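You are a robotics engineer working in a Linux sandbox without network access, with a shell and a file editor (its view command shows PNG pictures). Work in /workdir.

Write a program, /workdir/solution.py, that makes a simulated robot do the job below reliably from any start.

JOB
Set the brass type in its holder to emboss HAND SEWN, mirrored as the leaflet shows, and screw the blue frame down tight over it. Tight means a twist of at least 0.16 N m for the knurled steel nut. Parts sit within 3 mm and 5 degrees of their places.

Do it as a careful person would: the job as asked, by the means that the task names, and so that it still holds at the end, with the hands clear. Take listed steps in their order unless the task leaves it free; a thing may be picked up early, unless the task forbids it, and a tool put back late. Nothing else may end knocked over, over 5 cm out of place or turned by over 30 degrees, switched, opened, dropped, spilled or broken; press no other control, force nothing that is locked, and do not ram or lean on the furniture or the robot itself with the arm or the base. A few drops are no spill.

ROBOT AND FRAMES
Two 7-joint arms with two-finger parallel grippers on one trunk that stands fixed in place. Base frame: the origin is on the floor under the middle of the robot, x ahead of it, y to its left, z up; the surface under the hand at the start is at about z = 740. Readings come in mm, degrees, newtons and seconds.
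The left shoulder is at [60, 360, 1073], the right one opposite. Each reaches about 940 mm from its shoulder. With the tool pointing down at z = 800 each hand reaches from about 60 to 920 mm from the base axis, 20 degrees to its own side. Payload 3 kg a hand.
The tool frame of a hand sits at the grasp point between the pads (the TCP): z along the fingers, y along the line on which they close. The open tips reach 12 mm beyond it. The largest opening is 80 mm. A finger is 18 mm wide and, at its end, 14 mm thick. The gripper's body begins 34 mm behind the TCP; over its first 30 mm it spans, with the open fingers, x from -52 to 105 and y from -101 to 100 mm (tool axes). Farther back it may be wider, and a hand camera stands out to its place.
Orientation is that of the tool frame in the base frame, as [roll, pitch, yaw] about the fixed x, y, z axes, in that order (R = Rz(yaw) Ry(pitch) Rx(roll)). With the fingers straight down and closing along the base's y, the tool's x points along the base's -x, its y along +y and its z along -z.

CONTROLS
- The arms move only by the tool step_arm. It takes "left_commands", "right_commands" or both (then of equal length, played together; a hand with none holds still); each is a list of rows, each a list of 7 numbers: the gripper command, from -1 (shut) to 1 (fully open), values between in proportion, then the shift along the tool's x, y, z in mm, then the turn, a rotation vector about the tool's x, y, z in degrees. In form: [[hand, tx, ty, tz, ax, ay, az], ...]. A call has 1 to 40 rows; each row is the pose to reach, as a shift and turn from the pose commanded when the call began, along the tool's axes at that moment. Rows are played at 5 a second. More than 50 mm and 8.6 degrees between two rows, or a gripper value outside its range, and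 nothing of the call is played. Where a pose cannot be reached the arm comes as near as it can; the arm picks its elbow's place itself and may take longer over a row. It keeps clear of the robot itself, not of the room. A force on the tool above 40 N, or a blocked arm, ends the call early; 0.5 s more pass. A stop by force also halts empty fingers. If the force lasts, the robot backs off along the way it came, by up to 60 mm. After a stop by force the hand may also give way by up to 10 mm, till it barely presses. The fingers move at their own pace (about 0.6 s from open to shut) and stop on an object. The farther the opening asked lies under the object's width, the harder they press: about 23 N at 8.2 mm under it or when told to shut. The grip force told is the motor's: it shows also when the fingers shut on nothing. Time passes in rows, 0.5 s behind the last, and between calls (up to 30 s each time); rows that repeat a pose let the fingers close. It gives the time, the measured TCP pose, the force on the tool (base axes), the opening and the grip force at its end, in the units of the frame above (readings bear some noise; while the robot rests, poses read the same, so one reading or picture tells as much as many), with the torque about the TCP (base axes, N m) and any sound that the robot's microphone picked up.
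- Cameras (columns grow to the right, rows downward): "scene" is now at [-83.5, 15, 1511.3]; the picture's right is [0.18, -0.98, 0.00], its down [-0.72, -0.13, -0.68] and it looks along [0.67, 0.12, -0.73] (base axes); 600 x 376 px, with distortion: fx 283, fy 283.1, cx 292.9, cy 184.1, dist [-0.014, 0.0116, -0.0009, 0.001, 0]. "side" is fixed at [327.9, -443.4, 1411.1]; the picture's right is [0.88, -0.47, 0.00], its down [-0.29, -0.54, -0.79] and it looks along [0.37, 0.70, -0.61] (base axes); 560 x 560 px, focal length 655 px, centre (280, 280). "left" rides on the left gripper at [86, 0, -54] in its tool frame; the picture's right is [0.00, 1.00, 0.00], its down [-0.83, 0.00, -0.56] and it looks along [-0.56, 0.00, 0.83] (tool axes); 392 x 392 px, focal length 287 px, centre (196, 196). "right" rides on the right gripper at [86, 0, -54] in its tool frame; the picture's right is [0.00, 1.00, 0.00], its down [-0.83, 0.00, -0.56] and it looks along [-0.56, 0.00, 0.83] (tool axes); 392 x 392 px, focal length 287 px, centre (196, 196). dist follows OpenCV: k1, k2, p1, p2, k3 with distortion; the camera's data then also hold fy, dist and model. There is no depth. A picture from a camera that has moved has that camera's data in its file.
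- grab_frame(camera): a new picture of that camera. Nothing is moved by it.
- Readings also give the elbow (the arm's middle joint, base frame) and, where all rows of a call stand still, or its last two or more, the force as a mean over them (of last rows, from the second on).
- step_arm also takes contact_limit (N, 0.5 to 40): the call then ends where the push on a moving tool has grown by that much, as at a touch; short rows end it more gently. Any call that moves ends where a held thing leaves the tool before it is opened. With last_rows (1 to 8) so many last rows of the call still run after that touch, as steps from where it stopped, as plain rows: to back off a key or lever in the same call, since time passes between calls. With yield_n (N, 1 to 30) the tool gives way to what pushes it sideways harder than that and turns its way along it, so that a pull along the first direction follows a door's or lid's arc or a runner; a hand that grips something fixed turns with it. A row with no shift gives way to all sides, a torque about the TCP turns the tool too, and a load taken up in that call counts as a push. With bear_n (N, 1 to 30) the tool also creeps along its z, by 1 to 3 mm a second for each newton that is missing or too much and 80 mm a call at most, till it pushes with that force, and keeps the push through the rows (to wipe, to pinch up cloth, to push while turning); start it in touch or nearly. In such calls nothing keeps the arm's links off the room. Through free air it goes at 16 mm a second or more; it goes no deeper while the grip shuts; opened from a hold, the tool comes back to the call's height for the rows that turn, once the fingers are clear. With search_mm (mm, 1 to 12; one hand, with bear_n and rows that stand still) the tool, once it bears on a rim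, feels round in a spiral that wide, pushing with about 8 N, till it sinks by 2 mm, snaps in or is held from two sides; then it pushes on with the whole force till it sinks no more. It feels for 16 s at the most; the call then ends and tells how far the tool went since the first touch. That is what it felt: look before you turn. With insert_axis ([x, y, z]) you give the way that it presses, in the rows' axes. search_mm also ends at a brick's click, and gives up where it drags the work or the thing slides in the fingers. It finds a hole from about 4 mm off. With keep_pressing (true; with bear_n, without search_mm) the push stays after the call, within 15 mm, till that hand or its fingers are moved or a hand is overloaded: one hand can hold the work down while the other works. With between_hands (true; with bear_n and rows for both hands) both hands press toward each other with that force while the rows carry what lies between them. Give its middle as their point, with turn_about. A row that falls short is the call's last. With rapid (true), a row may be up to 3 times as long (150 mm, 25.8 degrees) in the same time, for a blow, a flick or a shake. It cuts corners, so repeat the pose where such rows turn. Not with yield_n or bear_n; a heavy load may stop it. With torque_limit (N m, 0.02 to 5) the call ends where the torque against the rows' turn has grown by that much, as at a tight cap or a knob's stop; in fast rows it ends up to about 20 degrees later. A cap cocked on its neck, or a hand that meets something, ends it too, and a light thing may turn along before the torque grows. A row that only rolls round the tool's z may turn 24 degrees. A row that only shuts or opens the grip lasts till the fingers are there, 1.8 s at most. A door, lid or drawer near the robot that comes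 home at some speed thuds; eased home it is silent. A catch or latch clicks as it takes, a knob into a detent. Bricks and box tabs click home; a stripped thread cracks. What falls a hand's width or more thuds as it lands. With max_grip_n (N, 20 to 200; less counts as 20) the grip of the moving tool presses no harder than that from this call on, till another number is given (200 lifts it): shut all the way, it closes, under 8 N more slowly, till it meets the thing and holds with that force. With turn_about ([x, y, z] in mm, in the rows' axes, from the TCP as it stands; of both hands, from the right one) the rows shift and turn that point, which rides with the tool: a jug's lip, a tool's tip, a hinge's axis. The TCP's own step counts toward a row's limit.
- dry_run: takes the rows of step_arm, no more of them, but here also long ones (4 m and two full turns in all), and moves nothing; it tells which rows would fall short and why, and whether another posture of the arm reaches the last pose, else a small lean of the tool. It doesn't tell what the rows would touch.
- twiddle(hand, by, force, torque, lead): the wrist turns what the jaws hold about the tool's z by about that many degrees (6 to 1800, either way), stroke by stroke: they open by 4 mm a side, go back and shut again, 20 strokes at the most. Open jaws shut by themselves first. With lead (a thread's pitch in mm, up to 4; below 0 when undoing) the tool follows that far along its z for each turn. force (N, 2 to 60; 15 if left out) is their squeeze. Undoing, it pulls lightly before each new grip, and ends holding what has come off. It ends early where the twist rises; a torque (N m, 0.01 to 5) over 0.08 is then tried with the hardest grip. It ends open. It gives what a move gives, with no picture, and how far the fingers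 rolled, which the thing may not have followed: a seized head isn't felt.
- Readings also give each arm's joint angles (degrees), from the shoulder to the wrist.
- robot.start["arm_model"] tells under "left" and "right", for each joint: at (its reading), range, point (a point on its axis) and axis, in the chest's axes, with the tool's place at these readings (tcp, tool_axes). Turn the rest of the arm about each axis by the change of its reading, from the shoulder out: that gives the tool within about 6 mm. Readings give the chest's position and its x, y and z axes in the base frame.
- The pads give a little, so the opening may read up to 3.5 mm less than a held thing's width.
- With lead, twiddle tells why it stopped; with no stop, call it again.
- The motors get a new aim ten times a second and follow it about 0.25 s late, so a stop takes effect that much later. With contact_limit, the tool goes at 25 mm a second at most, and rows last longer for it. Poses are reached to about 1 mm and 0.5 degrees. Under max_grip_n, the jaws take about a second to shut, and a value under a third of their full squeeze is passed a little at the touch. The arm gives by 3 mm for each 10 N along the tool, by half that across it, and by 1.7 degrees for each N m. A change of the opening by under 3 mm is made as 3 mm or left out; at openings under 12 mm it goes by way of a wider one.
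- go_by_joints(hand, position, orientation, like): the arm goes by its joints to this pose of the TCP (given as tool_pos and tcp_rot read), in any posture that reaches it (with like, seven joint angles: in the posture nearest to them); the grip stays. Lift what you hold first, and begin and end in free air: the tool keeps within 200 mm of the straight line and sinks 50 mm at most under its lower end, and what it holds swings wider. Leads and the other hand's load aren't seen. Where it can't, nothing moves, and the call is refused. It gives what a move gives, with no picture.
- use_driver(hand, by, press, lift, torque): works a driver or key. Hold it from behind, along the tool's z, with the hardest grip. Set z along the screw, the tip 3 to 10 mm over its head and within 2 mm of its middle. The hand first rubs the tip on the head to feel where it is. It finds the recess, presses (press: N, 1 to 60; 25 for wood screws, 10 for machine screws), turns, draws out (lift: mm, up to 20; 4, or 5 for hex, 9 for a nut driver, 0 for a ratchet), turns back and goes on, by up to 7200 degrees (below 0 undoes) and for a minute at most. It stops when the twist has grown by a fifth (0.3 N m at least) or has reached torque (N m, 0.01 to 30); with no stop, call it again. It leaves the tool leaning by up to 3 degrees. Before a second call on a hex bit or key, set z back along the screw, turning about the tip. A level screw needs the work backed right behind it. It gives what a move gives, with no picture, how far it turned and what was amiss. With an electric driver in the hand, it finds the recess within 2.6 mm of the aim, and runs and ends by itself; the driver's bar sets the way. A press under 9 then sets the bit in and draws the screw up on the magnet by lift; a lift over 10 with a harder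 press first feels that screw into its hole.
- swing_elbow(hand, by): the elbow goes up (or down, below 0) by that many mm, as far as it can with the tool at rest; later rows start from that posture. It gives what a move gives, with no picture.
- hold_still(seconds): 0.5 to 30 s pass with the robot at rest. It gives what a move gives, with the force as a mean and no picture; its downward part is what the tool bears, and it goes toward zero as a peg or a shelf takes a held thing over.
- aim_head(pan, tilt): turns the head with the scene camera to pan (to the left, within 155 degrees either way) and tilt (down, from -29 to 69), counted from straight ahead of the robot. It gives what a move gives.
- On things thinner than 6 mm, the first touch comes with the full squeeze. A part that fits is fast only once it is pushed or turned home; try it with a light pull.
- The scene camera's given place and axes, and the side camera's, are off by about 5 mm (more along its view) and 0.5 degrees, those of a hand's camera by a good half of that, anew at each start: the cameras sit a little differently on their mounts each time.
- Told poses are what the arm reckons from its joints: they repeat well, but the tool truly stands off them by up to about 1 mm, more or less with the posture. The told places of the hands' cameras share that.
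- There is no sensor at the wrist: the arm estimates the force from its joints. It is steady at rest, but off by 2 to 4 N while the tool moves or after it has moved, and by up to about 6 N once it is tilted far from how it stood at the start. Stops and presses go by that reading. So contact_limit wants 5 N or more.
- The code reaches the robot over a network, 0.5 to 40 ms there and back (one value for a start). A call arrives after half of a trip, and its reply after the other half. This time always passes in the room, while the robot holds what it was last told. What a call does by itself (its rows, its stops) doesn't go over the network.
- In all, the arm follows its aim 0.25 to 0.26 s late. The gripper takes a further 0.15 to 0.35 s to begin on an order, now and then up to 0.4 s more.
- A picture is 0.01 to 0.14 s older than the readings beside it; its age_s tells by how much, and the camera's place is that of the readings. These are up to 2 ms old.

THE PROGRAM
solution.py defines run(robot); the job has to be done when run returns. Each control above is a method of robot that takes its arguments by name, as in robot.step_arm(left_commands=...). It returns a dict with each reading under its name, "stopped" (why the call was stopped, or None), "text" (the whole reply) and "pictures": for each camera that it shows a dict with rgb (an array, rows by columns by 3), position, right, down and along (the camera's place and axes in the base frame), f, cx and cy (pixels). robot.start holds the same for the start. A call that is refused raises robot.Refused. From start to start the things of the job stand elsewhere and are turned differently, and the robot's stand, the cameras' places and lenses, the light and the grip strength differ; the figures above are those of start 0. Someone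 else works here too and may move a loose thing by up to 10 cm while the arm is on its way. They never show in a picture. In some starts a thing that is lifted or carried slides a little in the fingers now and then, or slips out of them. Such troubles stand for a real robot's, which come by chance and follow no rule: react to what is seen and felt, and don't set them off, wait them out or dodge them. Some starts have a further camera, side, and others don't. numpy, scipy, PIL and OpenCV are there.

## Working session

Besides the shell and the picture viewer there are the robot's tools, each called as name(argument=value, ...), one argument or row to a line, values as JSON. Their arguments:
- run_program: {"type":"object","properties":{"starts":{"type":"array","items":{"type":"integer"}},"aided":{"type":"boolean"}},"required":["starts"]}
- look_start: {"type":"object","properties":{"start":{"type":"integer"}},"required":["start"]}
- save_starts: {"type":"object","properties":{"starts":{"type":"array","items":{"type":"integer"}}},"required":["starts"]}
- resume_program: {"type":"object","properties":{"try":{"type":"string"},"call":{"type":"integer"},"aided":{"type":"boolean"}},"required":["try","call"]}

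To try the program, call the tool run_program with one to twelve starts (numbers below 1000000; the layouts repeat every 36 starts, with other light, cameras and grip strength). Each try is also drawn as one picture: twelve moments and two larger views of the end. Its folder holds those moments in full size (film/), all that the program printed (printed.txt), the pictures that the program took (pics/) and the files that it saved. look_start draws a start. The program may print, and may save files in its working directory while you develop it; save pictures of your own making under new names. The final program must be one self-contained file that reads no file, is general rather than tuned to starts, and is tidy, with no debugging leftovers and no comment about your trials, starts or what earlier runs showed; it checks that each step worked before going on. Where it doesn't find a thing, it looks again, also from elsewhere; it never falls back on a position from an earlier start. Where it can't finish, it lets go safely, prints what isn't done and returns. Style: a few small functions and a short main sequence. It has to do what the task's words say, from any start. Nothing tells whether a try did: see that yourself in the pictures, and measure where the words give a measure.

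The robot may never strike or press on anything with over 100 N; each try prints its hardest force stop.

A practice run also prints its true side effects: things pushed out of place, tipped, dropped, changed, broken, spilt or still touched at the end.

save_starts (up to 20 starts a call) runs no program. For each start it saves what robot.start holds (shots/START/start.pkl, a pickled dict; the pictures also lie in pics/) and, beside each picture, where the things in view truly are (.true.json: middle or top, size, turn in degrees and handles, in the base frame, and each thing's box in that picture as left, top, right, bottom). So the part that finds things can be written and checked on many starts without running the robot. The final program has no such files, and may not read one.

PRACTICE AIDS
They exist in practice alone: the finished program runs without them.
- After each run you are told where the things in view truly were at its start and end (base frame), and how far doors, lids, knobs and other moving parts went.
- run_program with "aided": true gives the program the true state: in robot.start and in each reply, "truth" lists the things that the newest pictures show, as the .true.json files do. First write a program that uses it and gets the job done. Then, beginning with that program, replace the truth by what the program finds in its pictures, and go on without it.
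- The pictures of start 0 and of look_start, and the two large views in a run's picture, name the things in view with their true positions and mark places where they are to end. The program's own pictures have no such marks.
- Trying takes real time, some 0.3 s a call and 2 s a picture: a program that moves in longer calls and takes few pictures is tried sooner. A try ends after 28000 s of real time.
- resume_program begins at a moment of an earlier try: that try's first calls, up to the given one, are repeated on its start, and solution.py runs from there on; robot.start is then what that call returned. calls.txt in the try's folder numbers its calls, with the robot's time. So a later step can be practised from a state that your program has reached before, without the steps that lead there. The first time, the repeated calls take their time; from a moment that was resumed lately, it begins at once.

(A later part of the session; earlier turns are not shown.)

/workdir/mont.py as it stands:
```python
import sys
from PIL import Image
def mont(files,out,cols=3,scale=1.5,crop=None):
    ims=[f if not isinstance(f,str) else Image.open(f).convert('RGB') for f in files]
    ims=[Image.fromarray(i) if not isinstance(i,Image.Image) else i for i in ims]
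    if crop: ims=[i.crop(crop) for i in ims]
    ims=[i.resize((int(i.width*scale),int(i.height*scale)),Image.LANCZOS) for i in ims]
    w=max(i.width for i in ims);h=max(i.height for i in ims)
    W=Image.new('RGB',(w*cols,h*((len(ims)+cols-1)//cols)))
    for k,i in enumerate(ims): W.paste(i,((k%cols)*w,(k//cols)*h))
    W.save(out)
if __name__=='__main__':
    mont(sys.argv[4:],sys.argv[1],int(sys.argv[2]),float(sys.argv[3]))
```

run_program(
  starts=[0],
  aided=true,
)

```text
start 0: the program ran to its end; ended at 97 s after 80 calls; force stops 0; side effects: none; picture: runs/004_start0/film.png
truly, at the start (base frame, mm): type holder middle [766.0, 247.0, 758.0], turned -92.0 degrees; diamond type block middle [763.0, 452.0, 764.0], turned -122.0 degrees; letter n type block middle [832.0, 452.0, 756.0], turned -133.0 degrees; letter w type block middle [539.0, 481.0, 756.0], turned -140.0 degrees; letter e type block middle [497.0, 26.0, 756.0], turned 153.0 degrees; letter s type block middle [737.0, 690.0, 756.0], turned 121.0 degrees; blank space block middle [726.0, 576.0, 761.0], turned 12.0 degrees; letter d type block middle [696.0, -132.0, 756.0], turned 131.0 degrees; letter n type block middle [516.0, 305.0, 756.0], turned -90.0 degrees; letter a type block middle [621.0, -79.0, 756.0], turned 137.0 degrees; letter h type block middle [561.0, 563.0, 756.0], turned 79.0 degrees; diamond type block middle [556.0, 261.0, 756.0], turned -153.0 degrees; blue clamp frame middle [619.0, 236.0, 756.0], turned -88.0 degrees; knurled steel nut middle [785.0, -80.0, 751.0], turned -150.0 degrees; knurled steel nut middle [486.0, 171.0, 745.0], turned -50.0 degrees; letter m type block middle [715.0, 5.0, 764.0], turned -91.0 degrees
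truly, at the end (base frame, mm): type holder middle [766.0, 247.0, 758.0], turned -92.0 degrees; diamond type block middle [763.0, 452.0, 764.0], turned -122.0 degrees; letter n type block middle [832.0, 452.0, 756.0], turned -133.0 degrees; letter w type block middle [539.0, 481.0, 756.0], turned -140.0 degrees; letter e type block middle [497.0, 26.0, 756.0], turned 153.0 degrees; letter s type block middle [737.0, 690.0, 756.0], turned 121.0 degrees; blank space block middle [726.0, 576.0, 761.0], turned 12.0 degrees; letter d type block middle [696.0, -132.0, 756.0], turned 131.0 degrees; letter n type block middle [516.0, 305.0, 756.0], turned -90.0 degrees; letter a type block middle [621.0, -79.0, 756.0], turned 137.0 degrees; letter h type block middle [561.0, 563.0, 756.0], turned 79.0 degrees; diamond type block middle [556.0, 261.0, 756.0], turned -153.0 degrees; blue clamp frame middle [619.0, 236.0, 756.0], turned -88.0 degrees; knurled steel nut middle [785.0, -80.0, 751.0], turned -150.0 degrees; knurled steel nut middle [486.0, 171.0, 745.0], turned -50.0 degrees; letter b type block middle [645.0, 505.0, 764.0], turned -90.0 degrees
  -0.4] [-0.4  0.4  0.1] None t 24.4 []
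move left [726.5 247.  970.7] err [ 0.5  0.2 -1.2] [ 0.4 -0.4  0.2] None t 25.8 []
move left [740.3 340.  844.6] err [ 0.5  0.6 -0.2] [-0.1 -0.  -0.3] None t 27.2 []
move left [740.3 150.  844.6] err [ 1.1 -0.3 -0.2] [0.1 0.1 0.4] None t 28.8 []
move left [720.  348.6 829.9] err [0.3 0.5 0.2] [-0.1  0.3 -0.1] None t 32.5 []
move left [720.  248.6 829.9] err [-0.3  0.2 -0.5] [ 0.2 -0.2 -0.1] None t 34.4 []
move left [720.  148.6 829.9] err [0.2 0.1 0.1] [-0.3 -0.2  0. ] None t 35.6 []
move left [620.  148.6 829.9] err [ 0.9 -0.4 -1.2] [ 0.  0. -0.] None t 37.5 []
move left [620.  348.6 829.9] err [-0.9 -0.3 -0.8] [-0.   0.2 -0.1] None t 39.2 []
move left [560.9 252.5 821.5] err [-0.  -0.2 -0.1] [0.  0.2 0.3] None t 40.7 []
move left [565.9 261.  821.5] err [ 1.  -0.5  0.2] [ 0.4 -0.1  0.1] None t 42.8 []
move left [560.9 269.5 821.5] err [-0.  -0.1  0.2] [-0.4 -0.1  0.2] None t 44.9 []
move left [520.9 296.5 821.5] err [-0.8  1.3 -0.3] [ 0.1  0.  -0.7] None t 48.7 []
move left [525.9 305.  821.5] err [0.1 0.1 0.3] [-0.1 -0.3  0.7] None t 50.8 []
move left [520.9 313.5 821.5] err [ 0.5 -0.6 -0.5] [-0.1  0.1 -0.3] None t 53.0 []
move left [543.9 472.5 821.5] err [ 0.5 -0.3  0.2] [ 0.1  0.  -0.3] None t 56.5 []
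move left [548.9 481.  821.5] err [-0.6 -0.2  0.5] [-0.  -0.2  0.4] None t 58.6 []
move left [543.9 489.5 821.5] err [-0.2  0.2  0.2] [-0.   0.1  0. ] None t 60.8 []
move left [565.9 554.5 821.5] err [0.9 0.2 0. ] [ 0.   0.  -0.5] None t 64.5 []
move left [570.9 563.  821.5] err [-0.4  0.7 -0.5] [-0.3  0.1  0.5] None t 66.7 []
move left [565.9 571.5 821.5] err [ 0.3 -0.8  0.1] [0.2 0.4 0. ] None t 68.8 []
move left [741.9 681.5 821.5] err [-0.8  0.2 -1.3] [-0.6 -0.  -0.4] None t 72.6 []
move left [746.9 690.  821.5] err [-0.1  0.1  1.4] [0.  0.4 0.1] None t 75.5 []
move left [741.9 698.5 821.5] err [ 0.4 -0.6 -1. ] [-0.2  0.1  0.6] None t 77.6 []
move left [730.9 567.5 823.5] err [-1.6  0.5  0.6] [-0.1 -0.  -0.8] None t 81.4 []
move left [735.9 576.  823.5] err [ 0.6 -0.2 -0.8] [ 0.3 -0.3  0.4] None t 83.5 []
move left [730.9 584.5 823.5] err [-0.3  0.4  0.6] [-0.2  0.   0.1] None t 85.7 []
move left [767.9 443.5 829.5] err [-0.9 -0.2 -0.1] [ 0.1  0.  -0.3] None t 89.4 []
move left [772.9 452.  829.5] err [ 0.5  0.4 -0.2] [-0.3  0.1 -0. ] None t 91.5 []
move left [767.9 460.5 829.5] err [ 0.1 -0.2 -0.5] [ 0.5 -0.   0.3] None t 93.7 []
move left [ 600  400 1000] err [-0.8  0.3 -0.7] [-0.2  0.1 -0.1] None t 96.6 []
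```

```bash
cd /workdir; head -14 runs/004_start0/printed.txt; python3 -c "
import pickle
from mont import mont
P=pickle.load(open('runs/004_start0/pics.pkl','rb'))
mont([P[i]['rgb'][::-1,::-1] for i in (6,7,8,5,4,3,0,1,2)],'v/a.png',3,1.6)
"
```

```text
move right [ 450 -300 1050] err [-0.4  0.   0.1] [0.2 0.1 0. ] None t 2.5 []
move left [ 600  300 1000] err [-0.4  0.6  1.4] [ 0.  0. -0.] None t 5.2 []
move left [882.9 330.  883.9] err [ 0.8 -0.1 -0.7] [-0.  -0.2  0.2] None t 8.1 []
move left [882.9 200.  883.9] err [-1.1 -1.1 -0.7] [ 0.   0.2 -0.3] None t 9.7 []
move left [882.9  70.  883.9] err [-0.3 51.5 -0.2] [-0.1  0.2 -0.2] None t 11.7 []
move left [897.3  70.  954.3] err [ -7.4  17.9 -23.6] [ 0.2 -3.4  0.3] None t 13.0 []
move left [897.3 200.  954.3] err [ 1.5 -1.1  0.2] [-0.1 -0.1 -0.1] None t 15.2 []
move left [897.3 330.  954.3] err [ 0.2  0.  -0.2] [-0.1 -0.1 -0.1] None t 17.3 []
move left [ 915.2  330.  1028.5] err [-1.3  1.4  1. ] [-0.   0.4 -0.2] None t 19.0 []
move left [ 915.2  200.  1028.5] err [ 0.5 -0.6 -0.6] [ 0.1 -0.3  0.3] None t 20.6 []
move left [ 915.2   70.  1028.5] err [-0.2 42.3 -0.1] [-0.1  0.1 -0.1] None t 21.9 []
move left [ 700  300 1000] err [-1.4 -1.  -0.4] [-0.4  0.4  0.1] None t 24.4 []
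move left [726.5 247.  970.7] err [ 0.5  0.2 -1.2] [ 0.4 -0.4  0.2] None t 25.8 []
move left [740.3 340.  844.6] err [ 0.5  0.6 -0.2] [-0.1 -0.  -0.3] None t 27.2 []
```

View /workdir/v/a.png

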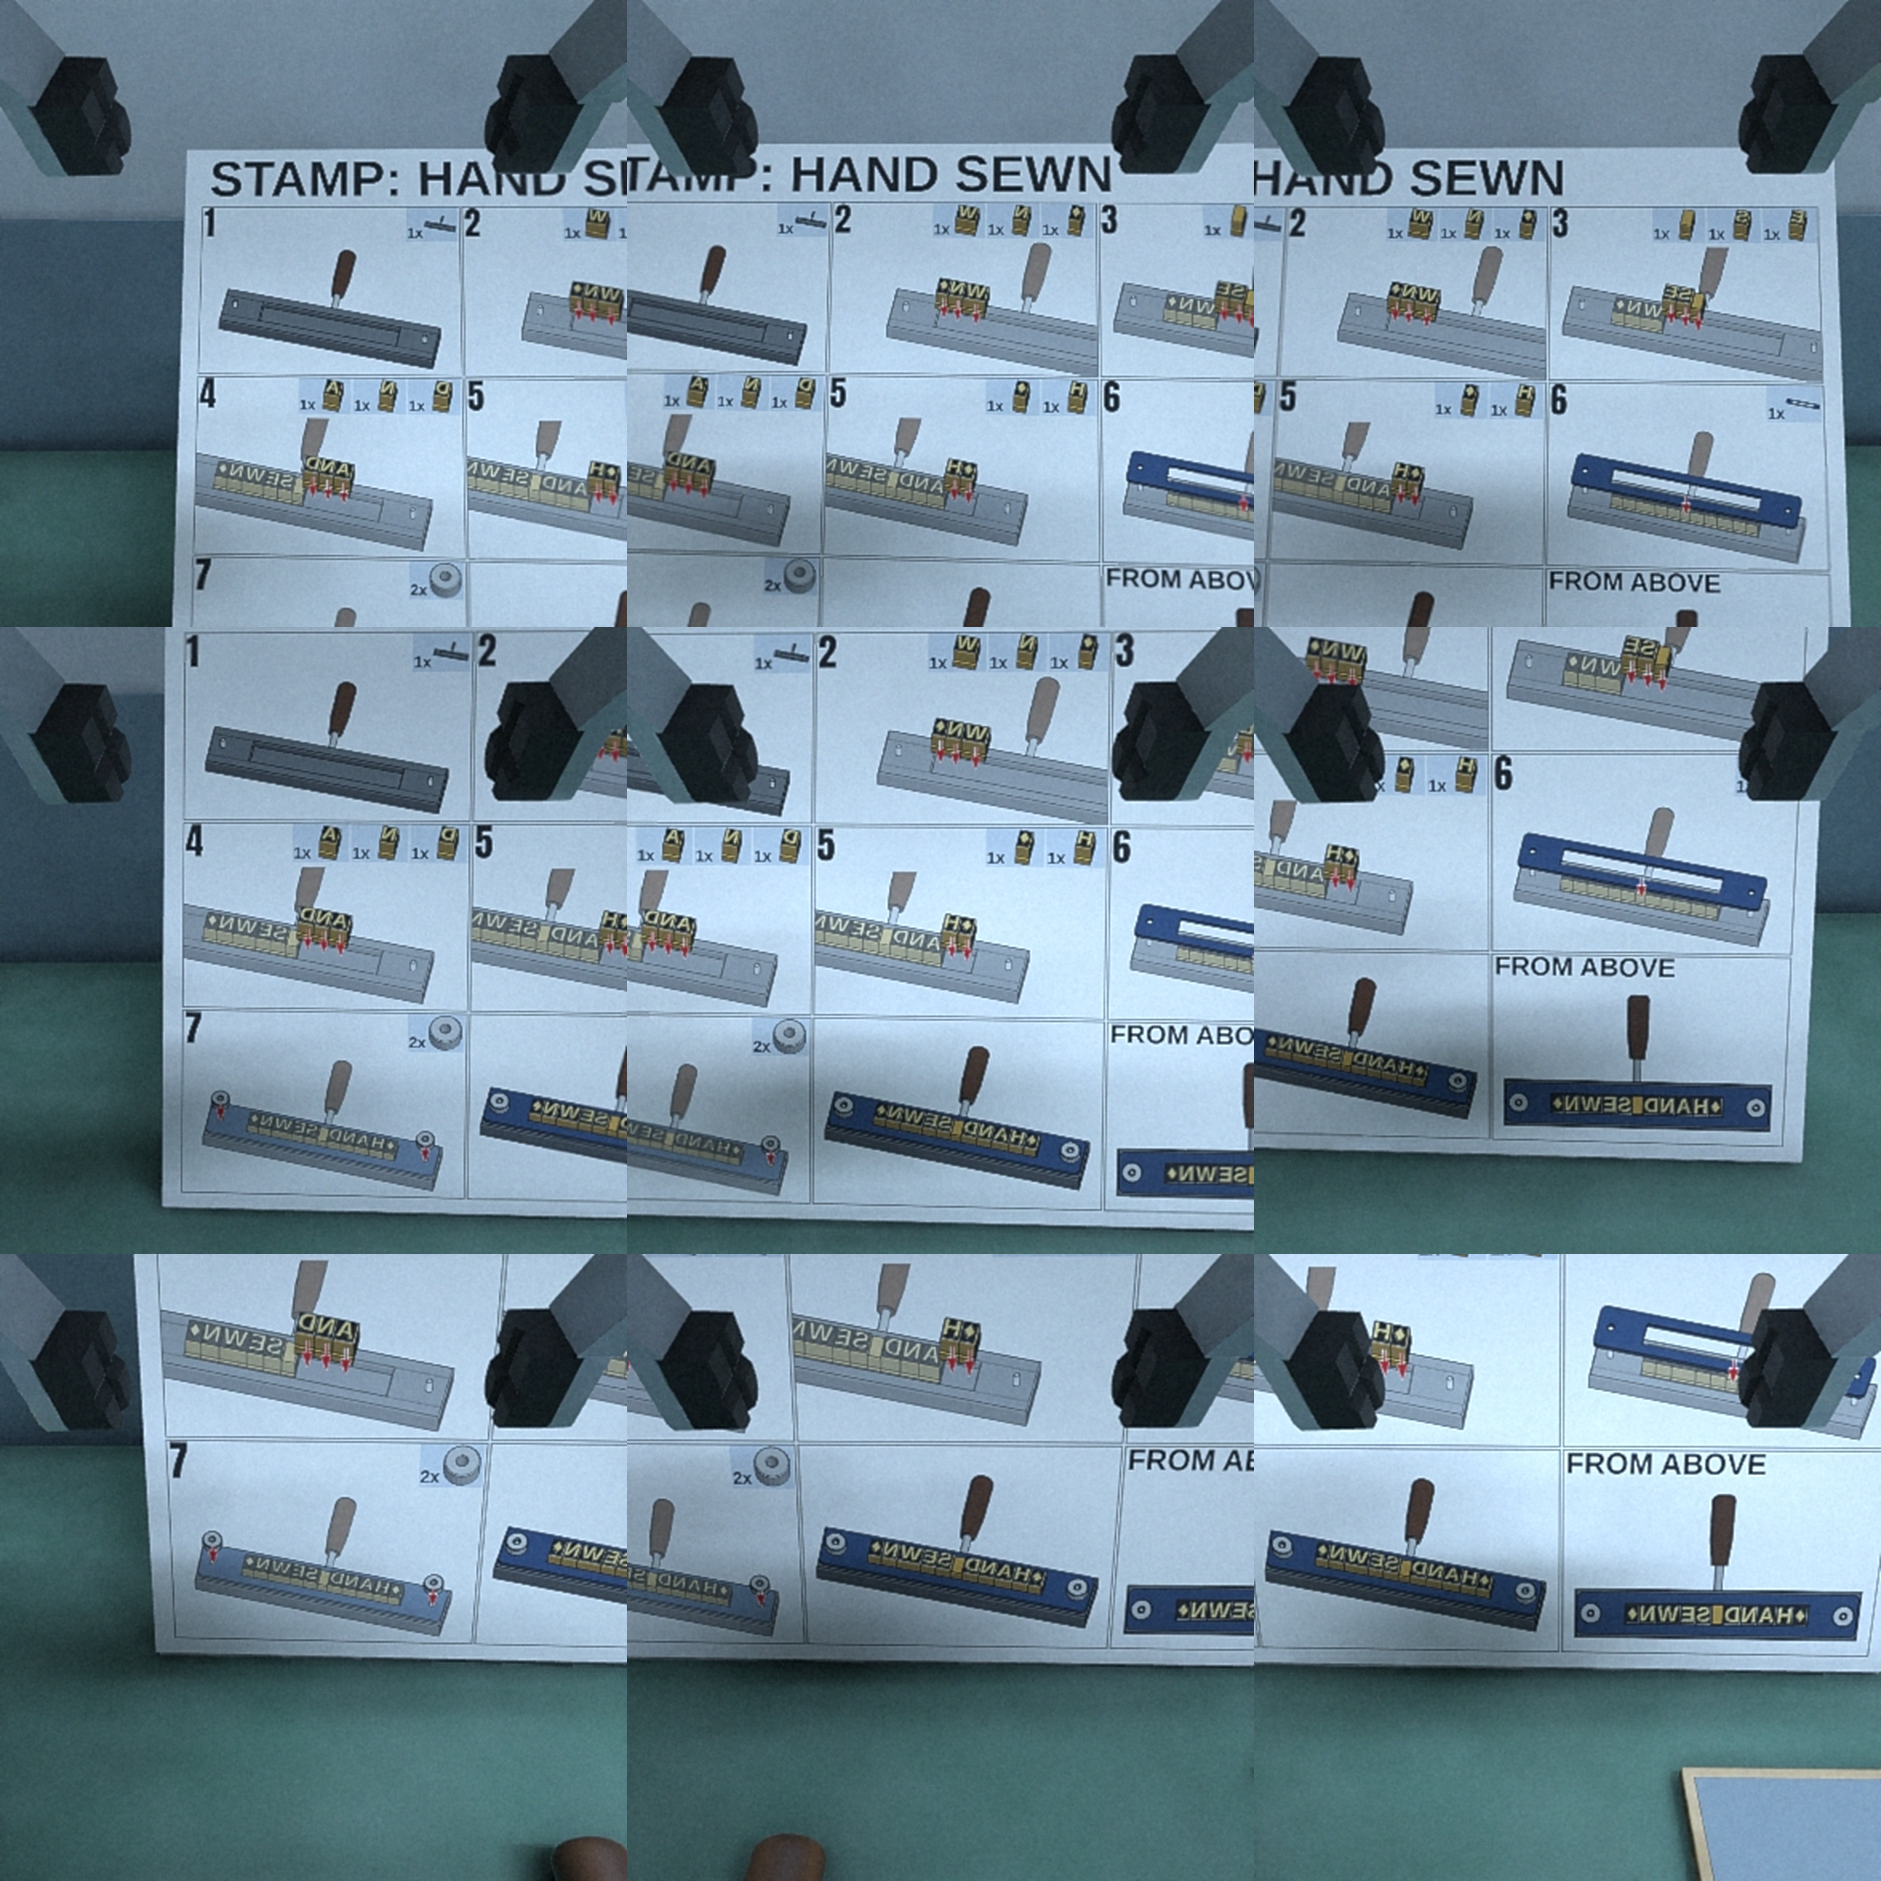

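```bash
cd /workdir
python3 -c "
import pickle
from mont import mont
P=pickle.load(open('runs/004_start0/pics.pkl','rb'))
mont([P[i]['rgb'] for i in range(17,38)],'v/a.png',7,2.6,crop=(146,146,246,246))
mont([P[i]['rgb'] for i in (9,10,12,14)],'v/b.png',2,1.8)
"
```

```text
(no output)
```

View /workdir/v/a.png

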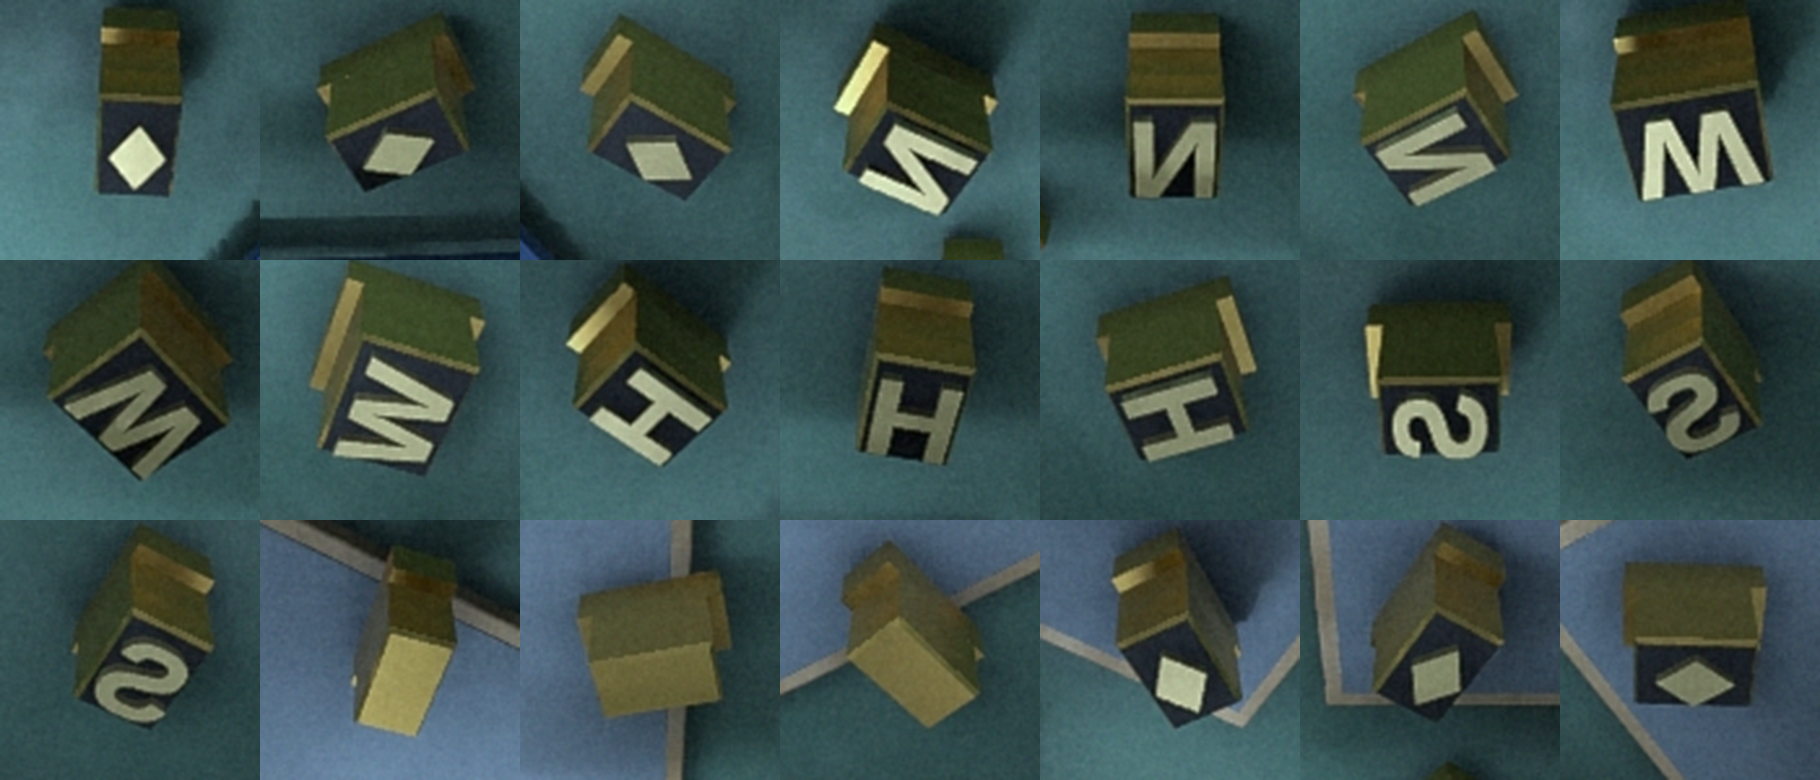

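View /workdir/v/b.png

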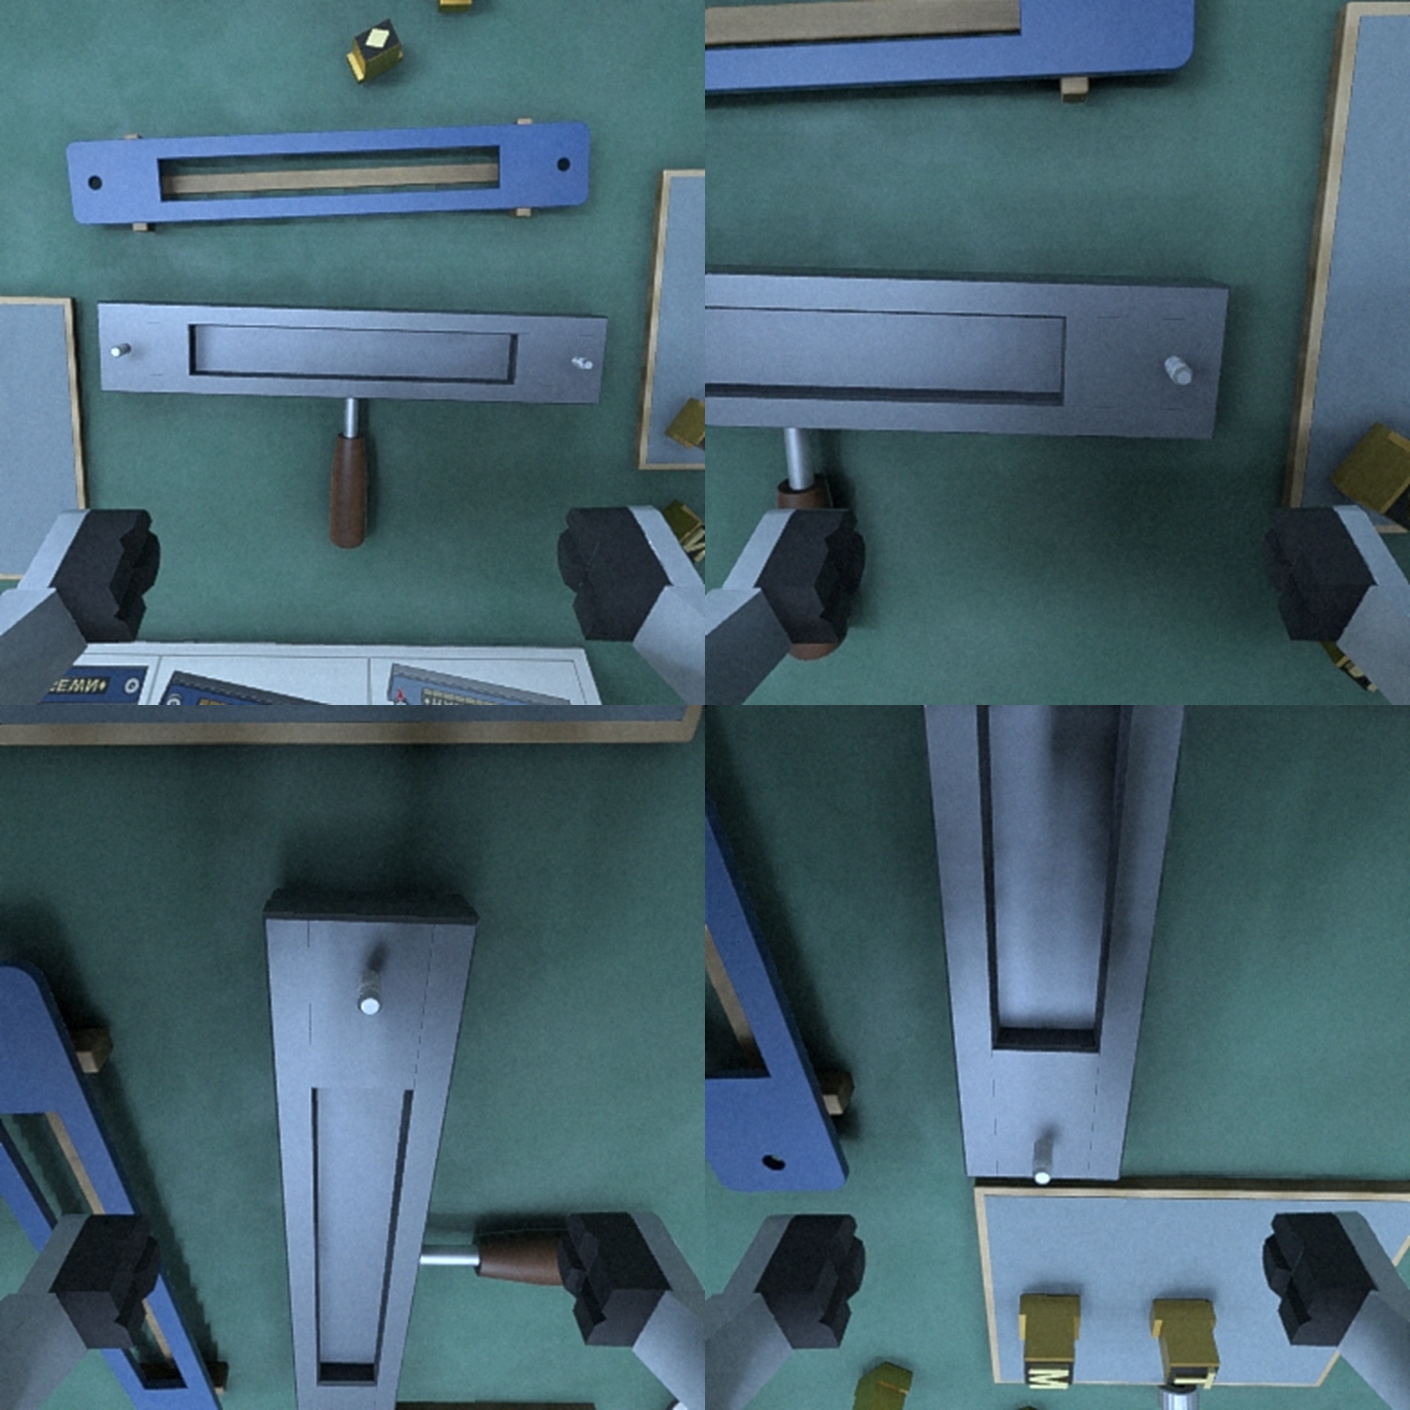

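```bash
cd /workdir
fc-list 2>/dev/null | head; find / -name "*.ttf" -o -name "*.otf" 2>/dev/null | head
cat > geo.py <<'E'
import numpy as np, cv2, pickle
from scipy.spatial.transform import Rotation as Rot
from scipy.ndimage import map_coordinates
from scipy.optimize import least_squares
def Rz(a): return Rot.from_euler('z',a,degrees=True).as_matrix()
def rect(a,b,z,c=(0,0)):
    P=[(c[0]+sx*a/2,c[1]+sy*b/2,z) for sx,sy in((-1,-1),(1,-1),(1,1),(-1,1))]
    return [(P[i],P[(i+1)%4]) for i in range(4)]
def posts(a,b,z0,z1): return [((sx*a/2,sy*b/2,z0),(sx*a/2,sy*b/2,z1)) for sx in(-1,1) for sy in(-1,1)]
def circ(r,z,c=(0,0),n=16):
    t=np.arange(n+1)*2*np.pi/n; r=r/np.cos(np.pi/n)
    P=[(c[0]+r*np.cos(x),c[1]+r*np.sin(x),z) for x in t]
    return [(P[i],P[i+1]) for i in range(n)]
def box(a,b,z0,z1,c=(0,0)): return ((c[0]-a/2,c[1]-b/2,z0),(c[0]+a/2,c[1]+b/2,z1))
def holder(d):
    L,W,H,cl,cw,cd,sx,sr,sh=[d[k] for k in 'L W H cl cw cd sx sr sh'.split()]
    E=rect(L,W,H)+rect(cl,cw,H)+rect(cl,cw,H-cd)+circ(sr,sh,(sx,0),8)+circ(sr,sh,(-sx,0),8)
    B=[box(L,(W-cw)/2,0,H,(0,s*(W+cw)/4)) for s in(-1,1)]+[box((L-cl)/2,W,0,H,(s*(L+cl)/4,0)) for s in(-1,1)]
    return E,B
def frame(d):
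    L,W,H,cl,cw,sx,sr=[d[k] for k in 'fL fW fH fcl fcw fsx fsr'.split()]
    E=[((-L/2+8,s*W/2,H),(L/2-8,s*W/2,H)) for s in(-1,1)]+[((s*L/2,-W/2+8,H),(s*L/2,W/2-8,H)) for s in(-1,1)]+rect(cl,cw,H)+circ(sr,H,(sx,0),8)+circ(sr,H,(-sx,0),8)
    return E,[]
def block(d,n):
    w=d['w'+n]; F,fh,D,h=d['F'],d['fh'],d['D'],d['hb'] if n=='_' else d['h']
    E=rect(w,F,0)+posts(w,F,0,fh)+posts(w,D,fh,h)+rect(w,D,h)
    for s in(-1,1):
        E+=[((-w/2,s*F/2,fh),(w/2,s*F/2,fh)),((-w/2,s*D/2,fh),(w/2,s*D/2,fh))]
    return E,[box(w,F,0,fh),box(w,D,0,h)]
def visible(P,c,B):
    ok=np.ones(len(P),bool); d=c-P
    for lo,hi in B:
        lo=np.array(lo)+.15;hi=np.array(hi)-.15
        with np.errstate(all='ignore'):
            a=(lo-P)/d;b=(hi-P)/d
        t0=np.minimum(a,b).max(1);t1=np.maximum(a,b).min(1)
        ok&=~((t0<t1)&(t1>0))
    return ok
def cam(p,cal):
    R=np.c_[p['right'],p['down'],p['along']]
    return np.array(p['position'])+R@cal[:3], R@Rot.from_rotvec(cal[3:6],degrees=True).as_matrix()
def proj(p,cal,X):
    c,R=cam(p,cal); q=(X-c)@R
    return q[:,:2]/q[:,2:]*p['f']+[p['cx']-.5,p['cy']-.5]
def fingers(uv): return (uv[:,1]>280)&(np.abs(uv[:,0]-196)>105)
def search(p,uv,nrm,rng):
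    img=p.setdefault('g',np.sqrt(cv2.GaussianBlur(p['rgb'].astype(np.float32),(0,0),.5)+4))
    s=np.arange(-rng-.5,rng+.6,.25); t=np.c_[-nrm[:,1],nrm[:,0]]
    pr=0
    for k in(-1,0,1):
        q=uv[:,None]+nrm[:,None]*s[None,:,None]+k*t[:,None]
        pr=pr+cv2.remap(img,q[...,0].astype('f'),q[...,1].astype('f'),cv2.INTER_CUBIC)/3
    g=np.linalg.norm(pr[:,4:]-pr[:,:-4],axis=2); s=s[2:-2]
    i=(g*np.exp(-.5*(s/rng)**2)).argmax(1); r=np.arange(len(i))
    for _ in range(3):
        i=np.clip(i,1,len(s)-2); i=i+(g[r,i+1]>g[r,i])*1-(g[r,i-1]>g[r,i])*1*(g[r,i+1]<=g[r,i])
    ok=(i>0)&(i<len(s)-1); i=np.clip(i,1,len(s)-2)
    a,b,c=g[r,i-1],g[r,i],g[r,i+1]
    return s[i]+.25*np.clip(.5*(a-c)/(a-2*b+c-1e-9),-1,1), ok&(b>.35), b
E
cat > ba.py <<'E'
from geo import *
from mont import mont
P=pickle.load(open('runs/004_start0/pics.pkl','rb'))
d=dict(L=289,W=50,H=18,cl=186,cw=28.5,cd=7,sx=128,sr=2.5,sh=37,fL=285,fW=44,fH=19,fcl=186,fcw=23,fsx=128,fsr=3.6,F=27,fh=7,D=21,h=29,hb=26,wd=14,wN=16,wW=25,wH=17,wS=16,w_=12)
objs=[('holder',[717.5,248.7,-92],740,range(9,15)),('frame',[619,236,-88],740,[9,15,16])]
for k,(n,x,y,a,z) in enumerate([('d',556,261,-153,740),('N',516,305,-90,740),('W',539,481,-140,740),('H',561,563,79,740),('S',737,690,121,740),('_',726,576,12,748),('d',763,452,-122,748)]):
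    objs.append((n,[x,y,a],z,range(17+3*k,20+3*k)))
keys=list(d)
x0=np.r_[np.zeros(6),[d[k] for k in keys],np.concatenate([o[1] for o in objs])].astype(float)
def unpack(x): return x[:6],dict(zip(keys,x[6:6+len(keys)])),x[6+len(keys):].reshape(-1,3)
def model(n,d): return holder(d) if n=='holder' else frame(d) if n=='frame' else block(d,n)
def pts(E,idx,t):
    E=np.array(E,float); return E[idx,0]*(1-t[:,None])+E[idx,1]*t[:,None], E[idx,1]-E[idx,0]
x=x0.copy()
for it,(rng,free) in enumerate([(9,0),(7,0),(6,0),(4,0),(4,1),(3,1),(3,1),(2,1),(2,1),(1.5,1),(1.5,1)]):
    cal,dd,ps=unpack(x); obs=[]
    for j,(n,_,z,vs) in enumerate(objs):
        E,B=model(n,dd); Ea=np.array(E,float); ln=np.linalg.norm(Ea[:,1]-Ea[:,0],axis=1)
        m=np.maximum(1,np.minimum(ln/2.,25).astype(int)); idx=np.repeat(np.arange(len(E)),m); t=np.concatenate([(np.arange(k)+.5)/k for k in m])
        Q,T=pts(E,idx,t); R=Rz(ps[j,2]); o=np.r_[ps[j,:2],z]
        for v in vs:
            p=P[v]; c,_=cam(p,cal); uv=proj(p,cal,Q@R.T+o); tv=proj(p,cal,(Q+.001*T)@R.T+o)-uv; tv/=np.linalg.norm(tv,axis=1)[:,None]; nr=np.c_[-tv[:,1],tv[:,0]]
            ok=visible(Q,(c-o)@R,B)&(uv.min(1)>6)&(uv.max(1)<385)&~fingers(uv)
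            s,g,_=search(p,uv[ok],nr[ok],rng)
            obs.append((j,v,idx[ok][g],t[ok][g],(uv[ok]+nr[ok]*s[:,None])[g],nr[ok][g]))
    def res(x):
        cal,dd,ps=unpack(x); out=[]; M=[np.array(model(o[0],dd)[0],float) for o in objs]
        for j,v,idx,t,tg,nr in obs:
            Q,_=pts(M[j],idx,t); out.append(((proj(P[v],cal,Q@Rz(ps[j,2]).T+np.r_[ps[j,:2],objs[j][2]])-tg)*nr).sum(1))
        w=np.r_[[.1]*3,[1]*3,[.1 if free else 30]*len(keys),[1]*(3*len(objs))]
        return np.r_[np.concatenate(out),(x-x0)*w]
    r=least_squares(res,x,loss='soft_l1',f_scale=.4,max_nfev=8); x=r.x
cal,dd,ps=unpack(x); print(np.round(cal,2),{k:round(float(v),2) for k,v in dd.items()},np.round(ps,1),np.median(abs(r.fun)))
pickle.dump((cal,dd,ps),open('ba0.pkl','wb'))
ims=[]
for j,v,idx,t,tg,nr in obs:
    if v in (17,18,20,21,24,28,30,33,12,14):
        if j==1: continue
        K=6; im=cv2.resize(P[v]['rgb'],None,fx=K,fy=K,interpolation=cv2.INTER_CUBIC)
        Q,_=pts(model(objs[j][0],dd)[0],idx,t); uv=proj(P[v],cal,Q@Rz(ps[j,2]).T+np.r_[ps[j,:2],objs[j][2]])
        for u in uv: cv2.circle(im,tuple(int(a) for a in (u+.5)*K),2,(255,0,0),-1)
        if j>1: ims.append(im[146*K:246*K,146*K:246*K])
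mont(ims,'v/a.png',4,.7)
E
time python3 ba.py
```

```text
[-1.07 -1.66  3.07 -0.14  0.    0.28] {'L': 286.93, 'W': 49.93, 'H': 21.86, 'cl': 186.98, 'cw': 29.59, 'cd': 13.69, 'sx': 128.56, 'sr': 2.05, 'sh': 35.85, 'fL': 284.73, 'fW': 43.25, 'fH': 17.48, 'fcl': 186.99, 'fcw': 23.29, 'fsx': 128.39, 'fsr': 3.53, 'F': 27.04, 'fh': 8.99, 'D': 20.58, 'h': 28.64, 'hb': 24.26, 'wd': 13.41, 'wN': 16.28, 'wW': 23.88, 'wH': 16.55, 'wS': 15.64, 'w_': 11.97} [[ 718.6  249.   -92.1]
 [ 618.9  236.7  -88. ]
 [ 555.7  261.7 -152.9]
 [ 516.3  305.   -90. ]
 [ 538.9  481.8 -140.2]
 [ 560.9  563.3   78.8]
 [ 737.   690.2  121. ]
 [ 726.1  576.4   11.4]
 [ 763.2  452.6 -122.7]] 0.3181317183265743
real	0m9.923s
user	0m14.579s
sys	0m0.450s
```

View /workdir/v/a.png

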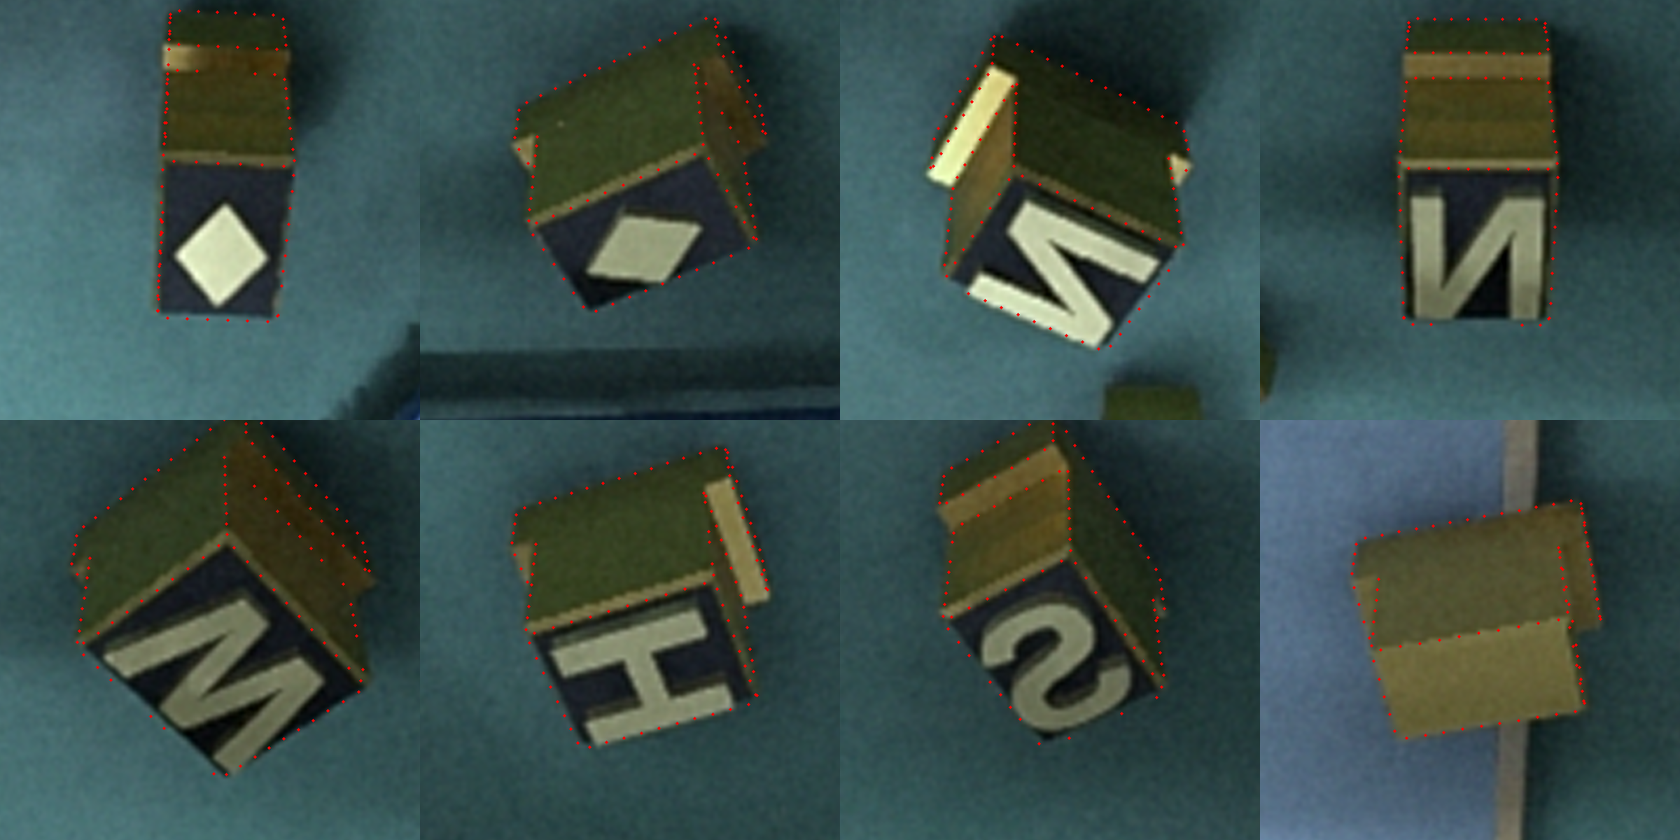

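```bash
cd /workdir; cat > lib0.py <<'E'
import numpy as np, pickle
from scipy.spatial.transform import Rotation as Rot
np.set_printoptions(suppress=True,precision=2,linewidth=200)
LOG=open('log.txt','w')
def log(*a): print(*a,file=LOG,flush=True)
def rpy(a): return Rot.from_euler('xyz',a,degrees=True).as_matrix()
def Rz(a): return Rot.from_euler('z',a,degrees=True).as_matrix()
def Ry(a): return Rot.from_euler('y',a,degrees=True).as_matrix()
def Rx(a): return Rot.from_euler('x',a,degrees=True).as_matrix()
def rv(R): return Rot.from_matrix(R).as_rotvec(degrees=True)
DOWN=np.diag([-1.,1,-1])
class B:
    def __init__(s,robot):
        s.r=robot; s.last=robot.start; s.grip={'left':1,'right':1}; s.pics=[]; s.cmd={h:s.pose(h) for h in s.grip}
    def pose(s,h):
        return np.array(s.last[h+'_tool_pos'],float), rpy(s.last[h+'_tcp_rot'])
    def rep(s,h,tag,p=None,R=None):
        p1,R1=s.pose(h); L=s.last
        log(tag,h,p1,*(['err',p1-p,rv(R1@R.T)] if p is not None else []),'F',L[h+'_contact_force'],'T',L[h+'_torque'],'w',L[h+'_gripper_width'],L[h+'_grasp_force'],L['stopped'],'t',L['time'],{k:v for k,v in L.items() if not k.startswith(('left','right','chest','head','text','time','stopped','truth','pictures'))} or '')
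    def move(s,h,p,R=None,grip=None,step=40,hold=0,tag='move',**kw):
        if grip is not None: s.grip[h]=grip
        p0,R0=s.cmd[h]; p=np.array(p,float); R=R0 if R is None else R
        d=R0.T@(p-p0); w=rv(R0.T@R)
        n=int(max(1,np.ceil(np.linalg.norm(d)/step),np.ceil(np.linalg.norm(w)/8)))
        rows=[[s.grip[h],*(d*min(k,n)/n),*(w*min(k,n)/n)] for k in range(1,n+1+hold)]
        s.last=s.r.step_arm(**{h+'_commands':[[float(x) for x in r] for r in rows]},**kw)
        s.rep(h,tag,p,R)
        s.cmd[h]=(p,R)
        if s.last['stopped'] or np.linalg.norm(s.pose(h)[0]-p)>8: s.cmd[h]=s.pose(h)
        return s.last
    def servo(s,h,p,R,n=2,**kw):
        for i in range(n):
            p1,R1=s.pose(h); pc,Rc=s.cmd[h]
            s.move(h,pc+(p-p1),R@R1.T@Rc,tag='  srv',**kw); p1,R1=s.pose(h); log('      ->',p1-p,rv(R1@R.T))
    def snap(s,c,tag=''):
        r=s.r.grab_frame(camera=c)
        p=dict(r['pictures'][c]); p['tag']=tag; p['truth']=r.get('truth'); 
        if c in s.grip: p['tcp']=s.pose(c); p['w']=s.last[c+'_gripper_width']
        s.pics.append(p)
        return r
    def view(s,h,target,dist,yaw,pitch,tag=''):
        R=Rz(yaw)@Ry(-pitch)@DOWN
        al=R@np.array([-0.564,0,0.8258]); cam=np.array(target)-al*dist
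        s.move(h,cam-R@np.array([86,0,-54.]),R)
        return s.snap(h,tag)
    def save(s): pickle.dump(s.pics,open('pics.pkl','wb'))
E
cat lib0.py > solution.py; cat >> solution.py <<'E'
def run(robot):
    b=B(robot); h='left'
    b.move('right',[450,-300,1050],DOWN)
    b.move(h,[430,350,850],DOWN)
    for i in range(2): b.last=robot.hold_still(seconds=1); b.rep(h,'hold')
    b.snap(h,'rest')
    b.servo(h,np.array([430,350,850.]),DOWN,3)
    b.move(h,[430,350,820]); b.servo(h,np.array([430,350,820.]),DOWN,2)
    b.move(h,[430,350,800],step=5); 
    for k in range(5): b.move(h,[430+.3*k,350,800])
    for w in (50,30,20,0):
        b.move(h,[430,350,800],grip=w/40-1,hold=3); b.snap(h,'fing')
    b.move(h,[430,350,760]); b.move(h,[430,350,740],contact_limit=6,step=2,tag='table'); log(b.last['text'])
    b.last=robot.hold_still(seconds=1); b.rep(h,'hold')
    b.move(h,[430,350,850])
    H=np.array([718.0,249,0]); RH=Rz(-92); R=Rz(-92)@DOWN
    for nm,u,z in (('top',-108,785),('floor',0,780),('stud',-128.5,797)):
        q=H+RH@[u,0,0]; R=Rz(-2)@DOWN
        b.move(h,q+[0,0,850],R); b.move(h,q+[0,0,z]); b.move(h,q+[0,0,z-25],contact_limit=6,step=2,tag=nm); 
        b.last=robot.hold_still(seconds=1); b.rep(h,'hold')
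        b.move(h,q+[0,0,850])
    b.move(h,[650,350,880],grip=1,hold=3)
    for tg,yaw,pitch,ds in (((722,370,762),-92,25,150),((722,370,762),-30,25,150),((722,370,762),0,-25,150),((720,330,758),0,15,150),((715,150,758),0,15,150),((714,125,762),-30,25,150),((714,140,762),-92,25,150),((714,140,762),60,15,150),((714,140,762),-92,-20,150),
        ((615,350,757),-92,25,150),((615,350,757),0,25,150),((622,125,757),0,25,150),((622,125,757),0,-25,150),
        ((486,171,745),0,35,130),((486,171,745),-70,25,130),((486,171,745),0,-25,140),
        ((516,305,756),0,35,130),((516,305,756),-90,35,130),((516,305,756),-45,-25,140),
        ((539,481,756),-50,35,130),((539,481,756),40,35,130),((539,481,756),0,-25,140),
        ((497,26,756),-27,35,130),((497,26,756),-117,35,130),((497,26,756),-27,-30,140),((621,-79,756),-43,-20,140),((621,-79,756),-43,20,140),
        ((715,5,764),-43,0,140),((645,505,764),0,-30,150),((561,563,756),0,-30,150),((737,690,756),30,-25,150),((556,261,756),0,-30,150)):
        b.view(h,tg,ds,yaw,pitch,str(tg))
    b.move(h,[500,500,1000],DOWN)
    h='right'
    for tg,yaw,pitch,ds in (((696,-132,760),0,-25,150),((696,-132,760),45,10,140),((621,-79,760),0,-30,150),((621,-79,760),45,0,150),((715,5,770),30,-10,150),((770,5,770),30,5,150)):
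        b.view(h,tg,ds,yaw,pitch,str(tg))
    log(robot.dry_run(right_commands=[[1,0,300,0,0,0,0],[1,0,0,-100,0,0,170]]))
    b.save()
E
```

```text
(no output)
```

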